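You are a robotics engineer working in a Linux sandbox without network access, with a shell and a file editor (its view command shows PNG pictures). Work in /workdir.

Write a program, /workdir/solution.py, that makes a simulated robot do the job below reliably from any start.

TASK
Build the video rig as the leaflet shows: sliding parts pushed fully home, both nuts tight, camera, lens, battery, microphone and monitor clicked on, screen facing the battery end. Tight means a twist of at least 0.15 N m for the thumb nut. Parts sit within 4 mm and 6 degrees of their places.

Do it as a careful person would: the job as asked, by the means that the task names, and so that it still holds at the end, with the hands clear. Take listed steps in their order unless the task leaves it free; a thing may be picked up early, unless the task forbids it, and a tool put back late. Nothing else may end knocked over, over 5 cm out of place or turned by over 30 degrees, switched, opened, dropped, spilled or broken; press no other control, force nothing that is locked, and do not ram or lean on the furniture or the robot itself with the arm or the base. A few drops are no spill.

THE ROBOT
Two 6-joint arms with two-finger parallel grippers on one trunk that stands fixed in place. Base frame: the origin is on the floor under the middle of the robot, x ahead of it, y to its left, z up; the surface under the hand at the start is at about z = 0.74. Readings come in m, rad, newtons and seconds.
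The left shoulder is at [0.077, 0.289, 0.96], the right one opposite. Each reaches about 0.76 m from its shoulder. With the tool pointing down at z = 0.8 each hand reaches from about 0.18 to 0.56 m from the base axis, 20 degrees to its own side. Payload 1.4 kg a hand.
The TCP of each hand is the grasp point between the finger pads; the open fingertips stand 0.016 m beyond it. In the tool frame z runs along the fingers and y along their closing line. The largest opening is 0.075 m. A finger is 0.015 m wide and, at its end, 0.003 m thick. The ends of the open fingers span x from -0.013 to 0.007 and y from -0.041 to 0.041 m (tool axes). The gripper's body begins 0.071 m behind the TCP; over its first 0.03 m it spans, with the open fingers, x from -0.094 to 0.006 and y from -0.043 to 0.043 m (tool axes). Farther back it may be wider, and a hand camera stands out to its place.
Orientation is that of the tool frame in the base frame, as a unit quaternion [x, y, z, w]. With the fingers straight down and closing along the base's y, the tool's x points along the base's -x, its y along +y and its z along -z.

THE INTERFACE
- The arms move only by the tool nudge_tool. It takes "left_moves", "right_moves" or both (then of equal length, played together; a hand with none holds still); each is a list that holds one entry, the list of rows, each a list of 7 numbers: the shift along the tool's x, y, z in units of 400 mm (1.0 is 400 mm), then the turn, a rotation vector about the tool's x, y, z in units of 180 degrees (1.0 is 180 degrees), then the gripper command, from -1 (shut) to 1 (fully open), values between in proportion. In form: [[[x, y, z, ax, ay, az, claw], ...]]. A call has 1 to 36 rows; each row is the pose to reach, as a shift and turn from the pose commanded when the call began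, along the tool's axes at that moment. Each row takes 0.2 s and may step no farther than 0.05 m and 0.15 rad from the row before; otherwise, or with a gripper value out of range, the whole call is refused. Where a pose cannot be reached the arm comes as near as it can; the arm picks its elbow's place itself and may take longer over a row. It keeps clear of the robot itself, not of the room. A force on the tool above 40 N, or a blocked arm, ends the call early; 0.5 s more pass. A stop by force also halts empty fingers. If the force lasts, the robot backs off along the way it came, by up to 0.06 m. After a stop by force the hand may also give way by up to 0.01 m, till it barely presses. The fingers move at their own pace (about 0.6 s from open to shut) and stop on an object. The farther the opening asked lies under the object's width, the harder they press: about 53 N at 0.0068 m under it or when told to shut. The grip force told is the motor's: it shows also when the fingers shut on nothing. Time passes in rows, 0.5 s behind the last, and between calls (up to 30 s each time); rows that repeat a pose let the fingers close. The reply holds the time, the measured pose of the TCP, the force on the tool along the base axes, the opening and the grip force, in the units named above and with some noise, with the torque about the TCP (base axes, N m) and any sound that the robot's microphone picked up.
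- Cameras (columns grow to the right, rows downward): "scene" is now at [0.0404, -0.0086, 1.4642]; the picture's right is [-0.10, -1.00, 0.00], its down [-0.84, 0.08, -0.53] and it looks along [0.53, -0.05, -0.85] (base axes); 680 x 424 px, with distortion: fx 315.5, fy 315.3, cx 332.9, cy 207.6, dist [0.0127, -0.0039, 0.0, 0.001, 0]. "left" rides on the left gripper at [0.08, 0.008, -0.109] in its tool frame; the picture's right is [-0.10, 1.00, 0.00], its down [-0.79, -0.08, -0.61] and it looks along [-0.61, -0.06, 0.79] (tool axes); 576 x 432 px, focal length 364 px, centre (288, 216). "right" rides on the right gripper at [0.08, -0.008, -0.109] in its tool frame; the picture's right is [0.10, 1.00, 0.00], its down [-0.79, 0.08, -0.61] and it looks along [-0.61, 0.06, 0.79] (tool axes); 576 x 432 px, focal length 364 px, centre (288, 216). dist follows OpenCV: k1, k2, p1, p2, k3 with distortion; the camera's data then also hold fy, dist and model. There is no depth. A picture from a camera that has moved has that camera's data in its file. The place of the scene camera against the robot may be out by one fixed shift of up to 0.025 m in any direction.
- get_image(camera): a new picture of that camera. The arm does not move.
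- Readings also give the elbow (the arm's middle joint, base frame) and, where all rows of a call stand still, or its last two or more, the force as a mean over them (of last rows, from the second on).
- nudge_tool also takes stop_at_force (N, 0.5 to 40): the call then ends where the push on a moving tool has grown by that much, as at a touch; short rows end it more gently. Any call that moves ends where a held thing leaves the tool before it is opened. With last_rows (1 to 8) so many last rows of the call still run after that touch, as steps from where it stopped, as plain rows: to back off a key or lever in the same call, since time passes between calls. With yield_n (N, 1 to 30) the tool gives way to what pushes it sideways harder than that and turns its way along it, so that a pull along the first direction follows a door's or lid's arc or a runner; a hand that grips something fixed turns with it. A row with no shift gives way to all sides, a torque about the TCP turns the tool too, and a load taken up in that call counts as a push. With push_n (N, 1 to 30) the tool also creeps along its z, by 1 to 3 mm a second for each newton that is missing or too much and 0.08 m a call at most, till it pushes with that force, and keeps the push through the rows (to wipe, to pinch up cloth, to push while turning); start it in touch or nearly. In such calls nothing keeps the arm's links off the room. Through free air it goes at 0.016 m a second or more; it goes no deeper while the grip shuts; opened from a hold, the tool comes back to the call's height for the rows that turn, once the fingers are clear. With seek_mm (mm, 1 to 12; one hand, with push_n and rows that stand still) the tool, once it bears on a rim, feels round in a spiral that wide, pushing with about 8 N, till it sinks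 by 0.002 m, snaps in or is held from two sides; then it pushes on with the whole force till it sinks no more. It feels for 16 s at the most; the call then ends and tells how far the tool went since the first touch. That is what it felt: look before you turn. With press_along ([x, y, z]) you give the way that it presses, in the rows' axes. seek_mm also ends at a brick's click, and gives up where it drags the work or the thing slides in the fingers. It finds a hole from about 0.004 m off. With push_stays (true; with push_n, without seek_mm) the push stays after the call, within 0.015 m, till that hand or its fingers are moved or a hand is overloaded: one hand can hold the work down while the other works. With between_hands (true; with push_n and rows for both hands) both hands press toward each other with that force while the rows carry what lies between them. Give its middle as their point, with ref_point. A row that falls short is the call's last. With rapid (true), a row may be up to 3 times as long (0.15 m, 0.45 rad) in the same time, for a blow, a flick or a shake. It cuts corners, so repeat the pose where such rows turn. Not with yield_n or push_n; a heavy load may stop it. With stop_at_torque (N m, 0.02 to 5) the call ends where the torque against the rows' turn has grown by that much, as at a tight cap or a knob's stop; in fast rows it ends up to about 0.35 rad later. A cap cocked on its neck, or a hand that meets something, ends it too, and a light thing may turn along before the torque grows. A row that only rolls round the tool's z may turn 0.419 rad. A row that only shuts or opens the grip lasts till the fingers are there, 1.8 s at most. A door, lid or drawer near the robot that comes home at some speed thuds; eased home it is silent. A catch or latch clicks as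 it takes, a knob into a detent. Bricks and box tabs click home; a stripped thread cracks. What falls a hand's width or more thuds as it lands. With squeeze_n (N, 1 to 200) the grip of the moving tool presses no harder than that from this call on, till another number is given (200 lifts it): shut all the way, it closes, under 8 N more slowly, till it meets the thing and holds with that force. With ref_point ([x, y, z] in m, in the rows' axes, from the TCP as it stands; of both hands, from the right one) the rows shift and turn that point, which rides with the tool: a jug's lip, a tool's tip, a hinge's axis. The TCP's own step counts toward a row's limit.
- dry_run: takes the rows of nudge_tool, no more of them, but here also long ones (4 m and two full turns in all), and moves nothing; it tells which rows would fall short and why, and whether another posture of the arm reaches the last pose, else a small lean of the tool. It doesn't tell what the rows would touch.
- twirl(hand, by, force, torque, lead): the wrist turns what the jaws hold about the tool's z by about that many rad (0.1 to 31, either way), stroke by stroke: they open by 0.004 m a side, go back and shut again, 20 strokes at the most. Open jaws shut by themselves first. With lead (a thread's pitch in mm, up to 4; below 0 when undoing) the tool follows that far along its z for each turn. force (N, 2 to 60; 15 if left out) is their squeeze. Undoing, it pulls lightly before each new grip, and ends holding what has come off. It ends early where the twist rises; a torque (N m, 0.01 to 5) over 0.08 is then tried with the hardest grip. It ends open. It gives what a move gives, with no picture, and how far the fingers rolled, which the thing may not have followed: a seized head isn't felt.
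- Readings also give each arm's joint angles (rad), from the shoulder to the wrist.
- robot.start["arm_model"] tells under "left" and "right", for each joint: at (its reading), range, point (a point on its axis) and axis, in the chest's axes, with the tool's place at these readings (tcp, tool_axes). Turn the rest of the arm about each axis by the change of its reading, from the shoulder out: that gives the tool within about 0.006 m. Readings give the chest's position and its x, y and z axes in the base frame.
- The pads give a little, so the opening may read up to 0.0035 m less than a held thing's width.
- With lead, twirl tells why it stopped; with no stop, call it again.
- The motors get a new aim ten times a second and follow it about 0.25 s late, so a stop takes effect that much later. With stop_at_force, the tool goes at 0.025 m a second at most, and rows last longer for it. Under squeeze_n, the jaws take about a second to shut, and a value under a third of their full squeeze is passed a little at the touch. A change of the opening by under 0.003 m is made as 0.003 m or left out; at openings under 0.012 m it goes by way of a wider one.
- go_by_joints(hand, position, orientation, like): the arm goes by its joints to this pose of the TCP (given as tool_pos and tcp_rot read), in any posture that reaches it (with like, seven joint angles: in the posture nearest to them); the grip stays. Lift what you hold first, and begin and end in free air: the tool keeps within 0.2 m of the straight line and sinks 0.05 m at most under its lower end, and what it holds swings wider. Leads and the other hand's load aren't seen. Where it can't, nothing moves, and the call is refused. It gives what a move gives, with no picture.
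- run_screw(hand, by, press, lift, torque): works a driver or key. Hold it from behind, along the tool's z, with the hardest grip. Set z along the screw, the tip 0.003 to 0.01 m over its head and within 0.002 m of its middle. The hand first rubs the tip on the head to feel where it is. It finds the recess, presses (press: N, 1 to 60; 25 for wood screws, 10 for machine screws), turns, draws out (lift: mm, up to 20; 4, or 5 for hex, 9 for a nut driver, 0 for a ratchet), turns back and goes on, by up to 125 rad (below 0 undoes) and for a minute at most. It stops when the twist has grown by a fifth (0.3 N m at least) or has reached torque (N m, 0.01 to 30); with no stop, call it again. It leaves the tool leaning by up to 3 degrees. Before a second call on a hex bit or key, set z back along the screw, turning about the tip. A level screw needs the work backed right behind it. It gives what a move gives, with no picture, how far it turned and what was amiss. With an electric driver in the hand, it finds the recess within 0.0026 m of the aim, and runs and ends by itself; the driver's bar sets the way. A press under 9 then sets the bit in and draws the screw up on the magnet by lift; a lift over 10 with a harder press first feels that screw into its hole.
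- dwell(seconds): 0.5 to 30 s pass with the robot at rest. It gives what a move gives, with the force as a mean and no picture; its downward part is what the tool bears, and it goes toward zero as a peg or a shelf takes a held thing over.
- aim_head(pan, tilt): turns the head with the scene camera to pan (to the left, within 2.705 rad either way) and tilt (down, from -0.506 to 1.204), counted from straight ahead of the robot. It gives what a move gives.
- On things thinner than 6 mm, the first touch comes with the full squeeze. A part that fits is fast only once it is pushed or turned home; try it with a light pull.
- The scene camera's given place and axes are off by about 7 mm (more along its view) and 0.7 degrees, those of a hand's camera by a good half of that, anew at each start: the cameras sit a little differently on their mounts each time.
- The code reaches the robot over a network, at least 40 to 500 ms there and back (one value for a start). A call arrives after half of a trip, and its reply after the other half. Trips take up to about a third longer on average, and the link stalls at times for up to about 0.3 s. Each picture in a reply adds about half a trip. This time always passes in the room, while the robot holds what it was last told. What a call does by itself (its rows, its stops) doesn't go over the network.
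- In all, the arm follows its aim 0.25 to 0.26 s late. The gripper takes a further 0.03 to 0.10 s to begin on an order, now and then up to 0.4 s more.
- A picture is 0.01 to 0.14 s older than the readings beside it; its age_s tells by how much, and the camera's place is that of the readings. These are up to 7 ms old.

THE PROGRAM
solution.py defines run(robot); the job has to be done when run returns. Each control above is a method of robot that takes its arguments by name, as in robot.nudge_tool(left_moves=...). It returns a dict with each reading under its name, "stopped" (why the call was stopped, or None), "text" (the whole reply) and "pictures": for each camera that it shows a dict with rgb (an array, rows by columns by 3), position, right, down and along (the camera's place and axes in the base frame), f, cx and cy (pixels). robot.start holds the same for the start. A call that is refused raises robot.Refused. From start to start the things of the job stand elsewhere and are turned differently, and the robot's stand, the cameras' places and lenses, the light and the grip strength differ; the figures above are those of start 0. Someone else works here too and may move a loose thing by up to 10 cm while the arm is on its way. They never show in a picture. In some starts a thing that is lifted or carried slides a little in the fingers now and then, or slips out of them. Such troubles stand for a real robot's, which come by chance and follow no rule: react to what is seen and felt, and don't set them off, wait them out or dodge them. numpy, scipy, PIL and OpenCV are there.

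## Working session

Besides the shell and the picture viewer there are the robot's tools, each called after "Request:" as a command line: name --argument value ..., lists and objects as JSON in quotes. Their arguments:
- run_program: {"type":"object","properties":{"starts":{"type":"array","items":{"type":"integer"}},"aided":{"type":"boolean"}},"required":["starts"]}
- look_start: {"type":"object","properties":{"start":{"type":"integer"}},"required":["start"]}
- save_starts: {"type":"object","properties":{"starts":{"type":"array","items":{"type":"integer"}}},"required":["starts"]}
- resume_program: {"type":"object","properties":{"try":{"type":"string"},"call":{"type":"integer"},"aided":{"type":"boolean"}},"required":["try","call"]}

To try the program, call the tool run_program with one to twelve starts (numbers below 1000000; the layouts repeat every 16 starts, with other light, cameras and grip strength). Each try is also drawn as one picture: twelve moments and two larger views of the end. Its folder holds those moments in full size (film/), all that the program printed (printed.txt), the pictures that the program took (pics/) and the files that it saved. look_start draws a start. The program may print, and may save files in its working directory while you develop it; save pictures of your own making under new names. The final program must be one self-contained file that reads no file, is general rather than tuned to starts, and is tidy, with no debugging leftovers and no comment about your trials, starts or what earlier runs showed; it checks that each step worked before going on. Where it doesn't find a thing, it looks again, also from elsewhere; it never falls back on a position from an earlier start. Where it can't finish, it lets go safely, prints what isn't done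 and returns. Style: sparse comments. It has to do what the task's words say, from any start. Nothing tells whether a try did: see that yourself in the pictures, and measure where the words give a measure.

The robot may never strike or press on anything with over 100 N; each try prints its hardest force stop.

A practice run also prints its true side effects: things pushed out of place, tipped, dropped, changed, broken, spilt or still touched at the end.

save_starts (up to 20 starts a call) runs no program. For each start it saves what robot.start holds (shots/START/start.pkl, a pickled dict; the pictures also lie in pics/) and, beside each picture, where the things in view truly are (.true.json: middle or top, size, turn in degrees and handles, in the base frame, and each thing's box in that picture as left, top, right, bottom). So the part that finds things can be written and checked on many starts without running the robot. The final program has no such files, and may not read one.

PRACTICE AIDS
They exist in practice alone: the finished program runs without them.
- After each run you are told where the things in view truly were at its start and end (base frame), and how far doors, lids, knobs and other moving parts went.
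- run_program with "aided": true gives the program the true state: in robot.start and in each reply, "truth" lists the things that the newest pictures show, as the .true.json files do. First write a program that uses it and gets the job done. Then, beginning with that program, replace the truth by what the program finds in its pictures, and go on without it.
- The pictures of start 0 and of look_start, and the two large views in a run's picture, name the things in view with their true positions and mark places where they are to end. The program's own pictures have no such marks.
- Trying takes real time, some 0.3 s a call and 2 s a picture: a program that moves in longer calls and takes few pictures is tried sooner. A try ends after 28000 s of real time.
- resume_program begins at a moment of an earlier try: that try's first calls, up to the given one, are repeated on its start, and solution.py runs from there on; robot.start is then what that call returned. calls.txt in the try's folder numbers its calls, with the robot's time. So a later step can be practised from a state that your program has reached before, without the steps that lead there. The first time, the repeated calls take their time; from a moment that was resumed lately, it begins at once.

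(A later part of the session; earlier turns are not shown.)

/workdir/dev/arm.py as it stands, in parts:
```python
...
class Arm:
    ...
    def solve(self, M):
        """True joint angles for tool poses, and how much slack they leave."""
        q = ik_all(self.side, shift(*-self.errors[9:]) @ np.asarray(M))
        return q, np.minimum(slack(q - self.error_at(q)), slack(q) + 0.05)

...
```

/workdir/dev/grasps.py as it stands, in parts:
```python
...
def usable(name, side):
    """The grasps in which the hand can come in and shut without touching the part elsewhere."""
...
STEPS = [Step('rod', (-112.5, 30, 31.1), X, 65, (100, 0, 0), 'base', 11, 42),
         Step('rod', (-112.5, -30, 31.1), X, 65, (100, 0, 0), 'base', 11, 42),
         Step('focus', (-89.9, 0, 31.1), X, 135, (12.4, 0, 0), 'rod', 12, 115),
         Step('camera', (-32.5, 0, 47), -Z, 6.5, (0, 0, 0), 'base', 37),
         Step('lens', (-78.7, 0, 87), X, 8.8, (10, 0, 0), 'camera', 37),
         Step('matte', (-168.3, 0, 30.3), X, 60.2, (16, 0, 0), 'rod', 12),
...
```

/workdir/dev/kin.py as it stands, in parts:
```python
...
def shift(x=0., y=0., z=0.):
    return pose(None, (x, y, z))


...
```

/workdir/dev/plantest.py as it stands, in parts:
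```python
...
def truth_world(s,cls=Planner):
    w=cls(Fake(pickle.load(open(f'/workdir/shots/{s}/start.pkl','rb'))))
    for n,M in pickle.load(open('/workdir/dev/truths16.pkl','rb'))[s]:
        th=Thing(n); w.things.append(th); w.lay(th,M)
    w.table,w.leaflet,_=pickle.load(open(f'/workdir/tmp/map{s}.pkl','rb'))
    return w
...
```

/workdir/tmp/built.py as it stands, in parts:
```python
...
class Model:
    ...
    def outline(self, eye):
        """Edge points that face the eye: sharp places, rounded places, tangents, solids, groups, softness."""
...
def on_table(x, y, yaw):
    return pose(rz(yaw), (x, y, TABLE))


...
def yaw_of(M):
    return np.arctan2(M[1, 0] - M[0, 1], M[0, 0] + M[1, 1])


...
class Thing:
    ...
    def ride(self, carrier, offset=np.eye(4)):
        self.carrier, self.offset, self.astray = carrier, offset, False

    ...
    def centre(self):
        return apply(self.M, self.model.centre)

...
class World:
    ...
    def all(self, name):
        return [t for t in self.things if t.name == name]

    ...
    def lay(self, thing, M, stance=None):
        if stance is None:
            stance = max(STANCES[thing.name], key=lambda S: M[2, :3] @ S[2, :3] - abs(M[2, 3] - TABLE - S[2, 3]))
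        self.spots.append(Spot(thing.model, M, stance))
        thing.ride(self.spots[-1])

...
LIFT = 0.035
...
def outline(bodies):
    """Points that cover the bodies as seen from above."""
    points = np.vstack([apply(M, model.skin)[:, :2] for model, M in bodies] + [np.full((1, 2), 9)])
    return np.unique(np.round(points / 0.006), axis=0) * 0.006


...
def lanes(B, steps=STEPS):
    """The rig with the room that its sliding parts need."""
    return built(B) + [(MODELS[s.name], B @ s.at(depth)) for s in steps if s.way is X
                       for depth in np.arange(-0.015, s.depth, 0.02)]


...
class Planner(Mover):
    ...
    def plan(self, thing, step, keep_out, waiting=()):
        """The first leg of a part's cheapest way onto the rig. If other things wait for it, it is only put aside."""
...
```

```bash
cd /workdir/dev && cat plan.py | cut -c1-150; cat plantest.py sitetest.py st.sh
```

```text
import collections
from scipy.spatial import cKDTree
from grasps import *

# The stances in which parts are put down, where not only upright.
STEADY = {'camera': [0, 1, 2, 3, 4], 'monitor': [0, 1, 2, 3], 'battery': [0, 1, 2, 3, 4], 'mic': [1, 2, 3],
          'nut': [0, 2]}
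LIFT = 0.035
Leg = collections.namedtuple('Leg', 'cost thing arm grasp place', defaults=[None] * 3)


def outline(bodies):
    """Points that cover the bodies as seen from above."""
    points = np.vstack([apply(M, model.skin)[:, :2] for model, M in bodies] + [np.full((1, 2), 9)])
    return np.unique(np.round(points / 0.006), axis=0) * 0.006


def built(B, steps=STEPS):
    return [(MODELS['base'], B)] + [(MODELS[s.name], B @ s.place) for s in steps]


def lanes(B, steps=STEPS):
    """The rig with the room that its sliding parts need."""
    return built(B) + [(MODELS[s.name], B @ s.at(depth)) for s in steps if s.way is X
                       for depth in np.arange(-0.015, s.depth, 0.02)]


def strain(arm, poses):
    """A cost for tool poses that grows toward the end of the arm's reach."""
    room = arm.solve(poses)[1]
    return np.where(room > 0.03, 6 * np.maximum(0.15 - room, 0), np.inf)


def fitting_cost(arm, B, step, grasps):
    """What it costs to put the part on with each grasp, for one or many poses of the base."""
    cost = np.full(B.shape[:-2] + (len(grasps),), np.inf)
    for k, g in enumerate(grasps):
        if g.turn is not None:
            poses = [shift(z=0.008) @ step.at(-0.015), step.place @ step.twist]
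            cost[..., k] = strain(arm, B[..., None, :, :] @ (np.array(poses) @ g.turn @ g.G)).max(-1)
    return cost


class Planner(Mover):
    """Chooses grasps, and places where a part is put down to be gripped anew."""

    def placements(self, thing, keep_out):
        """Poses in which the part could be put down, with what they cost."""
        cradled = thing.name in ('rod', 'filter')
        found = [(M, 0.5) for M in self.slots(thing) * cradled]
        taken = cKDTree(np.vstack([outline(self.bodies(thing)), keep_out]))
        grid = np.stack(np.meshgrid(np.arange(0.22, 0.56, 0.015), np.arange(-0.56, 0.6, 0.015)), -1).reshape(-1, 2)
        free = np.minimum(taken.query(grid)[0], self.margin(grid) - 0.01)
        reach = np.hypot(grid[:, 0] - 0.06, np.abs(grid[:, 1]) - 0.3)
        shared = np.hypot(grid[:, 0] - 0.06, np.abs(grid[:, 1]) + 0.3) < 0.48
        worth = np.minimum(free - thing.model.radius, 0.05) - 0.5 * np.maximum(np.abs(reach - 0.34) - 0.09, 0)
        worth, spots = np.where(free > 0.035, worth + 0.02 * shared, -1), []
        while len(spots) < 14 and worth.max() > -0.1:
            spots.append(grid[np.argmax(worth + 0.1 * shared * (len(spots) > 10))])
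            worth[np.linalg.norm(grid - spots[-1], axis=1) < 0.06] = -1
        tried = [sum(np.hypot(*p - M[:2, 3]) < 0.06 for M in thing.visited) for p in spots]
        for k, yaw in itertools.product(STEADY.get(thing.name, [0]), np.arange(16) * PI / 8):
            S = STANCES[thing.name][k]
            shape = thin(outline([(thing.model, pose(rz(yaw)) @ S)])[:-1], 60)
            points = np.reshape(spots, (-1, 1, 2)) + shape
            room = np.minimum(taken.query(points)[0], self.margin(points)).min(1, initial=1)
            found += [(on_table(*p, yaw) @ S, 2 * cradled + 8 * max(0.05 - r, 0) + visits)
                      for p, r, visits in zip(spots, room, tried) if r > 0.018]
        return found

    def towings(self, thing):
        """Poses to which the part could be drawn over the table."""
        found = []
        for R in TWELVE * thing.portable:
            for distance in (0.02, 0.04, 0.06, 0.08):
                M = shift(*distance * R[0]) @ thing.M
                balls = skin_balls(thing.model, M)
                if body_distance(balls, self.bodies(thing)) < 0.01:
                    break
                found += [(M, 1 - 10 * distance)] * int(self.margin(balls[:, :2]).min() > 0.01)
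        return found

    def touched(self, balls, thing):
        return [t for t in self.things if t is not thing and body_distance(balls, [(t.model, t.M)]) < (
            -0.0005 if t.name == thing.name + ' rest' else 0.004)]

    def in_the_way(self, arm, thing, T, grasp, rig=(), margin=0.002):
        """The things that keep the open hand from this pose, or None if the robot or the rig to come does."""
        poses = np.array([T, T @ shift(z=-0.02), T @ shift(z=-0.045), shift(z=LIFT) @ T])
        (qs, room), opening = arm.solve(poses), grasp.opening
        if room.min() < 0 or min(self.clearance(arm, q, [], opening, table=False) for q in qs) < margin:
            return None
        eye, balls = (poses[2] @ arm.mount)[:3, 3], np.vstack([arm.balls(q, opening) for q in qs])
        if STAND.cast(eye, apply(T, [(0, 0, 0.01)]) - 0.005 * X - eye)[0][0] < 1 or body_distance(balls, rig) < 0.015:
            return None
        hand, own = hand_shape(arm.side, round(1000 * opening)), [(thing.model, inv(grasp.entry))]
        for back in (0.045, 0.065, 0.085):
            if body_distance(placed(shift(z=-back), hand), own) < 0.011:
                balls = np.vstack([balls, placed(T @ shift(z=-back - 0.02), hand)])
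        return self.touched(balls, thing)

    def in_the_lane(self, arm, thing, step, grasp):
        """The things that keep the hand from putting the part on, or None if the arm or the rig does."""
        poses = self.site @ np.array([step.at(depth) for depth in np.linspace(step.held, -0.015, 5)])
        qs, rig = arm.solve(poses @ grasp.turn @ grasp.G)[0], built(self.site, STEPS[:STEPS.index(step)])
        if min(self.clearance(arm, q, rig, grasp.width + more) for q in qs[::4] for more in (-0.004, 0.006)) < 0.0005:
            return None
        if step.name == 'lens' and not self.brace_for(arm, qs[0], self.site):
            return None
        if step is not self.step:
            return []
        balls = np.vstack([arm.balls(q, grasp.opening) for q in qs] + [skin_balls(thing.model, M) for M in poses])
        return [t for t in self.touched(balls, thing) if t.loose]

    def brace_for(self, arm, q, B):
        """A tool pose in which the other arm can hold the base down while this one pushes from these joint angles."""
        other, rig = self.other(arm), built(B, STEPS[:5])
        poses = B @ np.array([g.G for g in BRACES])
        costs = np.maximum(strain(other, poses), strain(other, poses @ shift(z=-0.05))) + [g.cost for g in BRACES]
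        # The robot keeps the commanded poses apart, and these lie far beyond the soft arms.
        pushing = np.vstack([arm.balls(q + arm.yield_to(q, force * B[:3, 0], 0 * Z), 0.06) for force in (0, 20, 40)])
        best, least = None, np.inf
        for k in np.argsort(costs):
            if costs[k] >= least:
                break
            joints = other.solve(shift(z=0.005) @ poses[k])[0]
            balls, pressing = (other.balls(joints + other.yield_to(joints, -force * Z, 0.016 * Z), 0.001)
                               for force in (0, 25))
            room = min(min(arm_distance(b, pushing), stand_distance(b) + 0.01) for b in (balls, pressing))
            free = min(body_distance(balls, rig + [(t.model, t.M) for t in self.things if t.loose and arm.held]),
                       table_distance(balls) - 0.008, leaflet_distance(balls, self.leaflet) - 0.015)
            if room > 0.012 and free > 0.002 and costs[k] + 30 * max(0.05 - room, 0) < least:
                best, least = BRACES[k], costs[k] + 30 * max(0.05 - room, 0)
        return best

    def plan(self, thing, step, keep_out, waiting=()):
        """The first leg of a part's cheapest way onto the rig. If other things wait for it, it is only put aside."""
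        options = [(arm, g) for arm in self.arms for g in usable(thing.name, arm.side)]
        tows = np.array([g.tows for _, g in options])
        nearby = [(thing.M, np.inf)] + (self.towings(thing) if tows.any() else [])
        places, putting = (np.array(a) for a in zip(*nearby, *self.placements(thing, keep_out)))
        gripping, fitting = [], []
        for arm in self.arms:
            grasps = usable(thing.name, arm.side)
            T, cost = places[:, None] @ np.array([g.G for g in grasps]), np.array([g.cost for g in grasps])
            T[0] = thing.M @ np.array([g.entry for g in grasps])
            low = np.zeros(T.shape[:2])
            for k, g in enumerate(grasps):
                balls = hand_shape(arm.side, round(1000 * g.opening))
                rows, index = np.unique(T[:, k, 2].round(5), axis=0, return_inverse=True)
                low[:, k] = ((rows[:, :3] @ balls[:, :3].T - balls[:, 3] * 1.4).min(1) + rows[:, 3])[index]
            wrist, tilt = T[..., 2, 3] - T[..., 2, :3] @ HAND - TABLE, 1 + T[..., 2, 2]
            ok = (low > TABLE + 0.0012) & (tilt < 0.8) & (wrist > 0.11)
            c = np.where(ok, 0.8 * tilt + 4 * np.maximum(tilt - 0.5, 0) + 100 * np.maximum(0.135 - wrist, 0), np.inf)
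            c[ok] += np.maximum(strain(arm, T[ok]), strain(arm, shift(z=LIFT) @ T[ok]))
            gripping.append(c + cost / 2)
            fitting.append(fitting_cost(arm, self.site, step, grasps) + cost / 2)
        gripping, fitting = np.hstack(gripping), np.hstack(fitting)
        failures = np.array([1.5 * thing.failed.count((arm.side, g.G.tobytes())) for arm, g in options])
        gripping[0] += failures
        square = failures + [np.inf if g.skewed or g.tows else 0 for _, g in options]
        putting = np.where((np.arange(len(places)) < len(nearby))[:, None] == tows, 1 + putting[:, None], np.inf)
        checked, rig = {}, built(self.site, STEPS[:STEPS.index(step)]) * (step is not self.step)
        while True:
            to_go, legs = fitting, []
            for _ in range(4):
                onward = gripping + square + to_go
                through = gripping + putting + onward.min(1)[:, None]
                legs.append((through.min(0), through.argmin(0), onward.argmin(1)))
                to_go = np.minimum(fitting, legs[-1][0])
            total = gripping[0] + (legs[-1][0] if waiting else to_go)
            k = total.argmin()
            if not np.isfinite(total[k]):
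                return Leg(np.inf, thing)
            path = [(0, k)]
            for cost, place, pick in legs[::-1]:
                if cost[k] < fitting[k] or waiting and len(path) == 1:
                    path += [(place[k], k), (place[k], pick[place[k]])]
                    k = path[-1][1]
            for p, k in [leg for leg in path + [(-1, k)] if leg not in checked]:
                arm, g = options[k]
                costs, tight = fitting if p < 0 else gripping[p], False
                if p < 0:
                    found = self.in_the_lane(arm, thing, step, g)
                else:
                    grip = arm, thing, places[p] @ (g.G if p else g.entry), g, rig if p or not waiting else ()
                    found = self.in_the_way(*grip, 0.018 if p else 0.01)
                    if found is None and p < len(nearby):
                        found, tight = self.in_the_way(*grip), True
                checked[p, k] = found
                if found != [] or tight:
                    loose = found is not None and all(p <= 0 and t.portable and t not in waiting for t in found)
                    costs[k] += 4 * len(found) + 3 * tight if loose else np.inf
                    break
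            else:
                self.path = [(p, *options[k], places[p]) for p, k in path]
                (arm, g), found = options[path[0][1]], checked[path[0]] or checked[-1, path[-1][1]]
                if not found:
                    return Leg(total.min(), thing, arm, g, places[path[1][0]] if len(path) > 1 else None)
                hand = placed(thing.M @ g.entry, hand_shape(arm.side, round(1000 * g.opening)))[:, :2]
                leg = self.put_aside(found[0], np.vstack([keep_out, hand]), (*waiting, thing))
                if leg.arm:
                    return leg._replace(cost=total.min())
                if checked[path[0]]:
                    gripping[path[0]] = np.inf
                else:
                    fitting[path[-1][1]] = np.inf

    def step_for(self, thing):
        return next(s for s in STEPS if s.name == thing.name and s not in self.done)

    def put_aside(self, thing, keep_out, waiting):
        return self.plan(thing, self.step_for(thing), np.vstack([keep_out, outline([(thing.model, thing.M)])]), waiting)
import sys; sys.path.insert(0,'/workdir/dev')
from plan import *
from data import NAMES,true_pose,truths
import pickle,time
class Fake:
    def __init__(s,start): s.start=start
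def truth_world(s,cls=Planner):
    w=cls(Fake(pickle.load(open(f'/workdir/shots/{s}/start.pkl','rb'))))
    for n,M in pickle.load(open('/workdir/dev/truths16.pkl','rb'))[s]:
        th=Thing(n); w.things.append(th); w.lay(th,M)
    w.table,w.leaflet,_=pickle.load(open(f'/workdir/tmp/map{s}.pkl','rb'))
    return w
if __name__=='__main__':
  print({n:len(usable(n,'left')) for n in GRASPS})
  for s in map(int,sys.argv[1:]):
    w=truth_world(s); B=on_table(0.36,-0.03,-PI/2); out=[]; t0=time.time()
    w.things=[t for t in w.things if t.name!='base']; keep=outline(lanes(B)); w.site=B
    for step in STEPS:
        c=w.all(step.name)
        if not c: continue
        c.sort(key=lambda t:w.plan(t,step,keep)[0]); r=w.plan(c[0],step,keep)
        out.append(step.name[:3]+':'+('FAIL' if r.arm is None else ''.join(a.side[0] for p,a,g,M in w.path[::2])+('*' if r.grasp.skewed else '')+('' if r.thing is c[0] else '['+r.thing.name+']')+f'/{r[0]:.1f}'))
        w.things.remove(c[0])
    print(s,round(time.time()-t0),' '.join(out),flush=True)
from plantest import *
from job import *
np.set_printoptions(precision=1,suppress=True,linewidth=170)
import kin; kin.LOG.append(open('/dev/null','w'))
class T(Builder):
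    def carry_out(s,leg,finish=None): s.out.append('>'+leg.thing.name[:3]); s.lay(leg.thing,leg.place); leg.thing.visited.append(leg.place)
    def drag(s,goal): s.out.append('D'); s.lay(s.base,goal)
for s in map(int,sys.argv[1:]):
    w=truth_world(s,T); w.out=out=[]; t0=time.time(); B0=w.base.M
    w.rate_sites(); c0=w.reach_cost(B0[None])
    for _ in range(20):
        if w.make_room(): break
    out.insert(0,f'{[np.r_[M[:2,3]*1000,np.degrees(yaw_of(M))].round().astype(int).tolist() for M in (B0,w.site)]} {c0}->{w.reach_cost(w.site[None])} {time.time()-t0:.0f}s'); out.append('\n   ')
    keep=outline(lanes(w.site))
    for step in STEPS:
        w.step=step; o=''
        for _ in range(8):
            c=[t for t in w.all(step.name) if t.lying]
            if not c: break
            r=min((w.plan(t,step,keep) for t in c),key=lambda l:l.cost)
            if not r.arm: o+='FAIL'; break
            o+=r.arm.side[0]+('*' if r.grasp.skewed else '')+('' if r.thing in c else '['+r.thing.name+']')
            if r.place is None: o+=f'{r.cost:.1f}'; break
            w.lay(r.thing,r.place); r.thing.visited.append(r.place)
        out.append(step.name[:3]+':'+o)
        if c: r.thing.ride(w.base,step.place); w.done[step]=r.thing
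    for k in (0,1,2,5):
        st=STEPS[k]
        try: a,g,G=w.onward(w.done[st],st); out.append(a.side[0]+f'{g.cost:.1f}')
        except Trouble: out.append('NO'+st.name)
    out.append(str([max(len(longest_stroke(a,w.site@STEPS[k].place,ONWARD['nut'][0].G)) for a in w.arms) for k in (9,10)]))
    print(s,' '.join(out),flush=True)
export OMP_NUM_THREADS=1 OPENBLAS_NUM_THREADS=1; cd /workdir/dev
(python sitetest.py $1 > ../tmp/s1.txt 2>&1) & (python sitetest.py $2 > ../tmp/s2.txt 2>&1); wait; cat ../tmp/s1.txt ../tmp/s2.txt
```

```bash
cd /workdir/dev && export OMP_NUM_THREADS=1 OPENBLAS_NUM_THREADS=1 && sed -n '/^LIMITS\|^HAND\|^SHOULDER/,+3p' kin.py | head -30; sed -n '/def solve/,/return/p' arm.py; cat > /workdir/tmp/f1.py <<'EOF'
import sys; sys.path.insert(0,'/workdir/dev')
from plantest import *
from job import *
np.set_printoptions(precision=2,suppress=True,linewidth=170)
w=truth_world(0,Builder)
f=w.all('filter')[0]; print(f.centre, np.degrees(yaw_of(f.M)))
for c in ([0.669,0.473],[0.6745,0.477]):
  M=shift(*(np.r_[c,f.centre[2]]-f.centre))@f.M
  arm=w.arms[0]; out=[]
  for g in usable('filter','left'):
    T=M@g.G
    q,r=arm.solve(np.array([T,shift(z=LIFT)@T,T@shift(z=-0.045)]))
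    if np.isfinite(r[0]) and r[0]>-0.1: print(g.turn is not None,T[:3,2],T[:3,0],r,q[0])
  print()
EOF
python /workdir/tmp/f1.py | uniq
```

```text
HAND = np.array([0.044, 0, 0.1662])
Q_MIN = np.array([-2.58, -1.535, 0.035, -1.535, 0.035, -2.059])
Q_MAX = np.array([3.01, 2.059, 3.054, 1.535, 3.106, 2.059])

    def solve(self, M):
        """True joint angles for tool poses, and how much slack they leave."""
        q = ik_all(self.side, shift(*-self.errors[9:]) @ np.asarray(M))
        return q, np.minimum(slack(q - self.error_at(q)), slack(q) + 0.05)
[0.67 0.47 0.79] -90.0
True [ 0.87  0.   -0.5 ] [-0.5  -0.   -0.87] [0.52 0.5  0.62] [-0.35  0.89  1.47 -0.24  1.27 -0.18]
True [ 0.74  0.   -0.67] [-0.67 -0.   -0.74] [0.36 0.33 0.46] [-0.33  0.97  1.16  0.21  1.33 -0.23]
True [ 0.59  0.   -0.81] [-0.81 -0.   -0.59] [ 0.04 -1.    0.18] [-0.31  1.24  0.51  0.78  1.39 -0.26]
True [ 0.74  0.   -0.67] [-0.67 -0.   -0.74] [0.36 0.33 0.46] [-0.33  0.97  1.16  0.21  1.33 -0.23]
True [ 0.87  0.   -0.5 ] [-0.5  -0.   -0.87] [0.52 0.5  0.62] [-0.35  0.89  1.47 -0.24  1.27 -0.18]
False [ 0.61  0.   -0.79] [-0.79 -0.   -0.61] [0.11 0.01 0.23] [-0.31  1.17  0.66  0.68  1.38 -0.25]
False [ 0.71  0.   -0.71] [-0.71 -0.   -0.71] [0.3  0.27 0.4 ] [-0.33  1.01  1.05  0.33  1.34 -0.24]

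True [ 0.87  0.   -0.5 ] [-0.5  -0.   -0.87] [0.49 0.48 0.6 ] [-0.35  0.91  1.43 -0.22  1.27 -0.18]
True [ 0.74  0.   -0.67] [-0.67 -0.   -0.74] [0.33 0.3  0.43] [-0.34  1.    1.1   0.24  1.32 -0.23]
True [ 0.87  0.   -0.5 ] [-0.5  -0.   -0.87] [0.49 0.48 0.6 ] [-0.35  0.91  1.43 -0.22  1.27 -0.18]
False [ 0.61  0.   -0.79] [-0.79 -0.   -0.61] [ 0.04 -1.    0.19] [-0.32  1.25  0.51  0.75  1.38 -0.26]
False [ 0.71  0.   -0.71] [-0.71 -0.   -0.71] [0.27 0.23 0.38] [-0.33  1.04  0.98  0.36  1.34 -0.24]
```

Request:
save_starts --starts '[80]'

```text
shots/80: start.pkl, pics/000_scene.true.json, pics/000_right.true.json, pics/000_left.true.json
```

```bash
cd /workdir/dev && export OMP_NUM_THREADS=1 OPENBLAS_NUM_THREADS=1 && head -30 ../runs/043_start80/log.txt | cut -c1-200; grep -n "filter\|rest" ../runs/043_start80/log.txt | cut -c1-150 | head -20; cat > /workdir/tmp/f1.py <<'EOF'
import sys; sys.path.insert(0,'/workdir/dev')
from plantest import *
from job import *
np.set_printoptions(precision=3,suppress=True,linewidth=170)
w=truth_world(0,Builder)
for t in w.things: print(t.name,t.centre,round(np.degrees(yaw_of(t.M))))
print(w.leaflet)
w.site=on_table(0.442,-0.078,np.radians(-44)); w.lay(w.base,w.site)
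for st in STEPS[:7]:
    t=[t for t in w.all(st.name) if t.lying][0]; t.ride(w.base,st.place); w.done[st]=t
w.step=st=STEPS[7]
f=w.all('filter')[0]
for c in ([0.669,0.473],[0.6745,0.477]):
    w.lay(f,shift(*(np.r_[c,f.centre[2]]-f.centre))@f.M)
    leg=w.plan(f,st,outline(lanes(w.site,STEPS[7:])))
    print(leg.cost,leg.arm and [(p,a.side,M[:3,3]) for p,a,g,M in w.path])
EOF
python /workdir/tmp/f1.py
```

```text
110 DONE 256.9 survey
110 site 25.6 inf [ 547.   94. -150.] [440. -80. -40.] ['mic', 'camera', 'lens']
110 lens left 1.0 [461.5 535.  764.2] 0
114   see lens 0.62 1.00 [ 0.8 -0.   1.4 -0.1 -3.2 -5.3] [-0.061]
119   grip lens 46.9 48.4 [-0.   0.4  0.4]
120   weight 1.8
121   hold lens 0.60/0.98 0.60/0.98 0.60/0.98 404 [ 0.9  0.3 -0.9 -0.3 -3.7 -0.4]
123   hold lens 0.73/0.96 0.73/0.96 0.73/0.96 405 [ 1.   0.3 -1.  -0.2 -8.1  0.9]
126   down [-2.6 -1.  -0.4 -4.6  7.4  1.7]
130   see lens 0.65 1.00 [ -0.7 -10.2   2.2  -8.4  33.4  -5.4] [-0.067]
130 site 24.4 inf [ 546.   94. -150.] [440. -80. -40.] ['mic', 'camera']
130 mic right 3.6 [ 508.1 -351.2  755.5] 2
134   see mic 0.50 0.77 [  2.1   0.8   1.3 -11.4   8.8  11.9] []
134     [ov0]
140   grip mic 29.4 30.0 [ 0.3 -1.5 -0.3]
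141   weight 2.9
142   hold mic 0.73/0.81 0.72/0.82 0.72/0.82 176 [ 2.7 -0.3  0.2 10.6  3.9 19.3]
144   hold mic 0.68/0.80 0.68/0.81 0.68/0.81 176 [ 2.7 -0.3  0.4  9.2  1.2 18.3]
147   down [ 1.3  0.5 -1.   0.7  0.1  4.7]
151   see mic 0.50 0.75 [-0.1  0.6 -0.5  0.9  3.5  5.5] []
151     [ov1]
151 site 23.2 inf [ 546.   94. -150.] [440. -80. -40.] ['camera']
151 camera right 4.2 [ 473.7 -275.   785. ] 45
154   see camera 0.47 1.00 [-0.1  4.1 -0.9 -2.5 -1.7 10.8] [-0.117]
154     [ov2]
156   see camera 0.44 1.00 [ 0.6  3.5 -0.3 -0.6  1.7 10.7] [-0.124]
156     [ov3]
159   see camera 0.48 1.00 [ 0.2  3.5 -0.2  0.2 -2.1  9.4] [-0.141]
159     [ov4]
159 TROUBLE the rod is not where it was
473:868 TROUBLE there is no way to take the filter
474:876   found filter [674.5 476.9 794.9] was [672.4 478.4 794.9] [0. 0. 1.]
475:876 TROUBLE there is no way to take the filter
476:883   found filter [673.6 476.9 794.9] was [674.5 477.  794.9] [0. 0. 1.]
477:883 TROUBLE there is no way to take the filter
478:890   found filter [673.3 477.4 794.9] was [673.6 476.9 794.9] [0. 0. 1.]
479:890 TROUBLE there is no way to take the filter
480:897   found filter [672.9 477.1 794.9] was [673.3 477.2 794.9] [0. 0. 1.]
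481:897 TROUBLE there is no way to take the filter
482:904   found filter [672.9 478.  794.9] was [672.9 476.9 794.9] [0. 0. 1.]
483:904 TROUBLE there is no way to take the filter
484:911   found filter [671.9 476.1 794.9] was [672.9 478.  794.9] [0. 0. 1.]
485:911 TROUBLE there is no way to take the filter
486:918   found filter [674.3 477.8 794.9] was [671.9 476.  794.9] [0. 0. 1.]
487:918 TROUBLE there is no way to take the filter
488:925   found filter [674.6 478.8 794.9] was [674.3 477.6 794.9] [0. 0. 1.]
489:925 TROUBLE there is no way to take the filter
490:932   found filter [670.  477.7 794.9] was [674.4 478.7 794.9] [0. 0. 1.]
491:932 TROUBLE there is no way to take the filter
492:939   found filter [673.5 476.8 794.9] was [670.2 477.5 794.9] [0. 0. 1.]
base [0.541 0.092 0.769] -150
rod [0.411 0.327 0.759] 72
rod [0.459 0.312 0.759] 72
focus [0.622 0.274 0.775] -104
matte [0.588 0.398 0.795] -81
filter [0.669 0.473 0.795] -90
plate [ 0.655 -0.251  0.749] 36
camera [ 0.356 -0.018  0.769] 102
lens [0.366 0.14  0.77 ] -89
battery [ 0.457 -0.438  0.756] 93
nut [ 0.365 -0.353  0.748] -66
nut [ 0.66  -0.045  0.748] -89
mic [ 0.463 -0.151  0.755] -177
monitor [ 0.626 -0.456  0.753] -145
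lens rest [0.367 0.144 0.746] -88
rod rest [0.435 0.319 0.748] -108
filter rest [0.669 0.473 0.755] -90
[[ 1.   -0.    0.    0.75]
 [ 0.    1.    0.    0.15]
 [ 0.    0.    1.    0.74]
 [ 0.    0.    0.    1.  ]]
inf None
inf None
```

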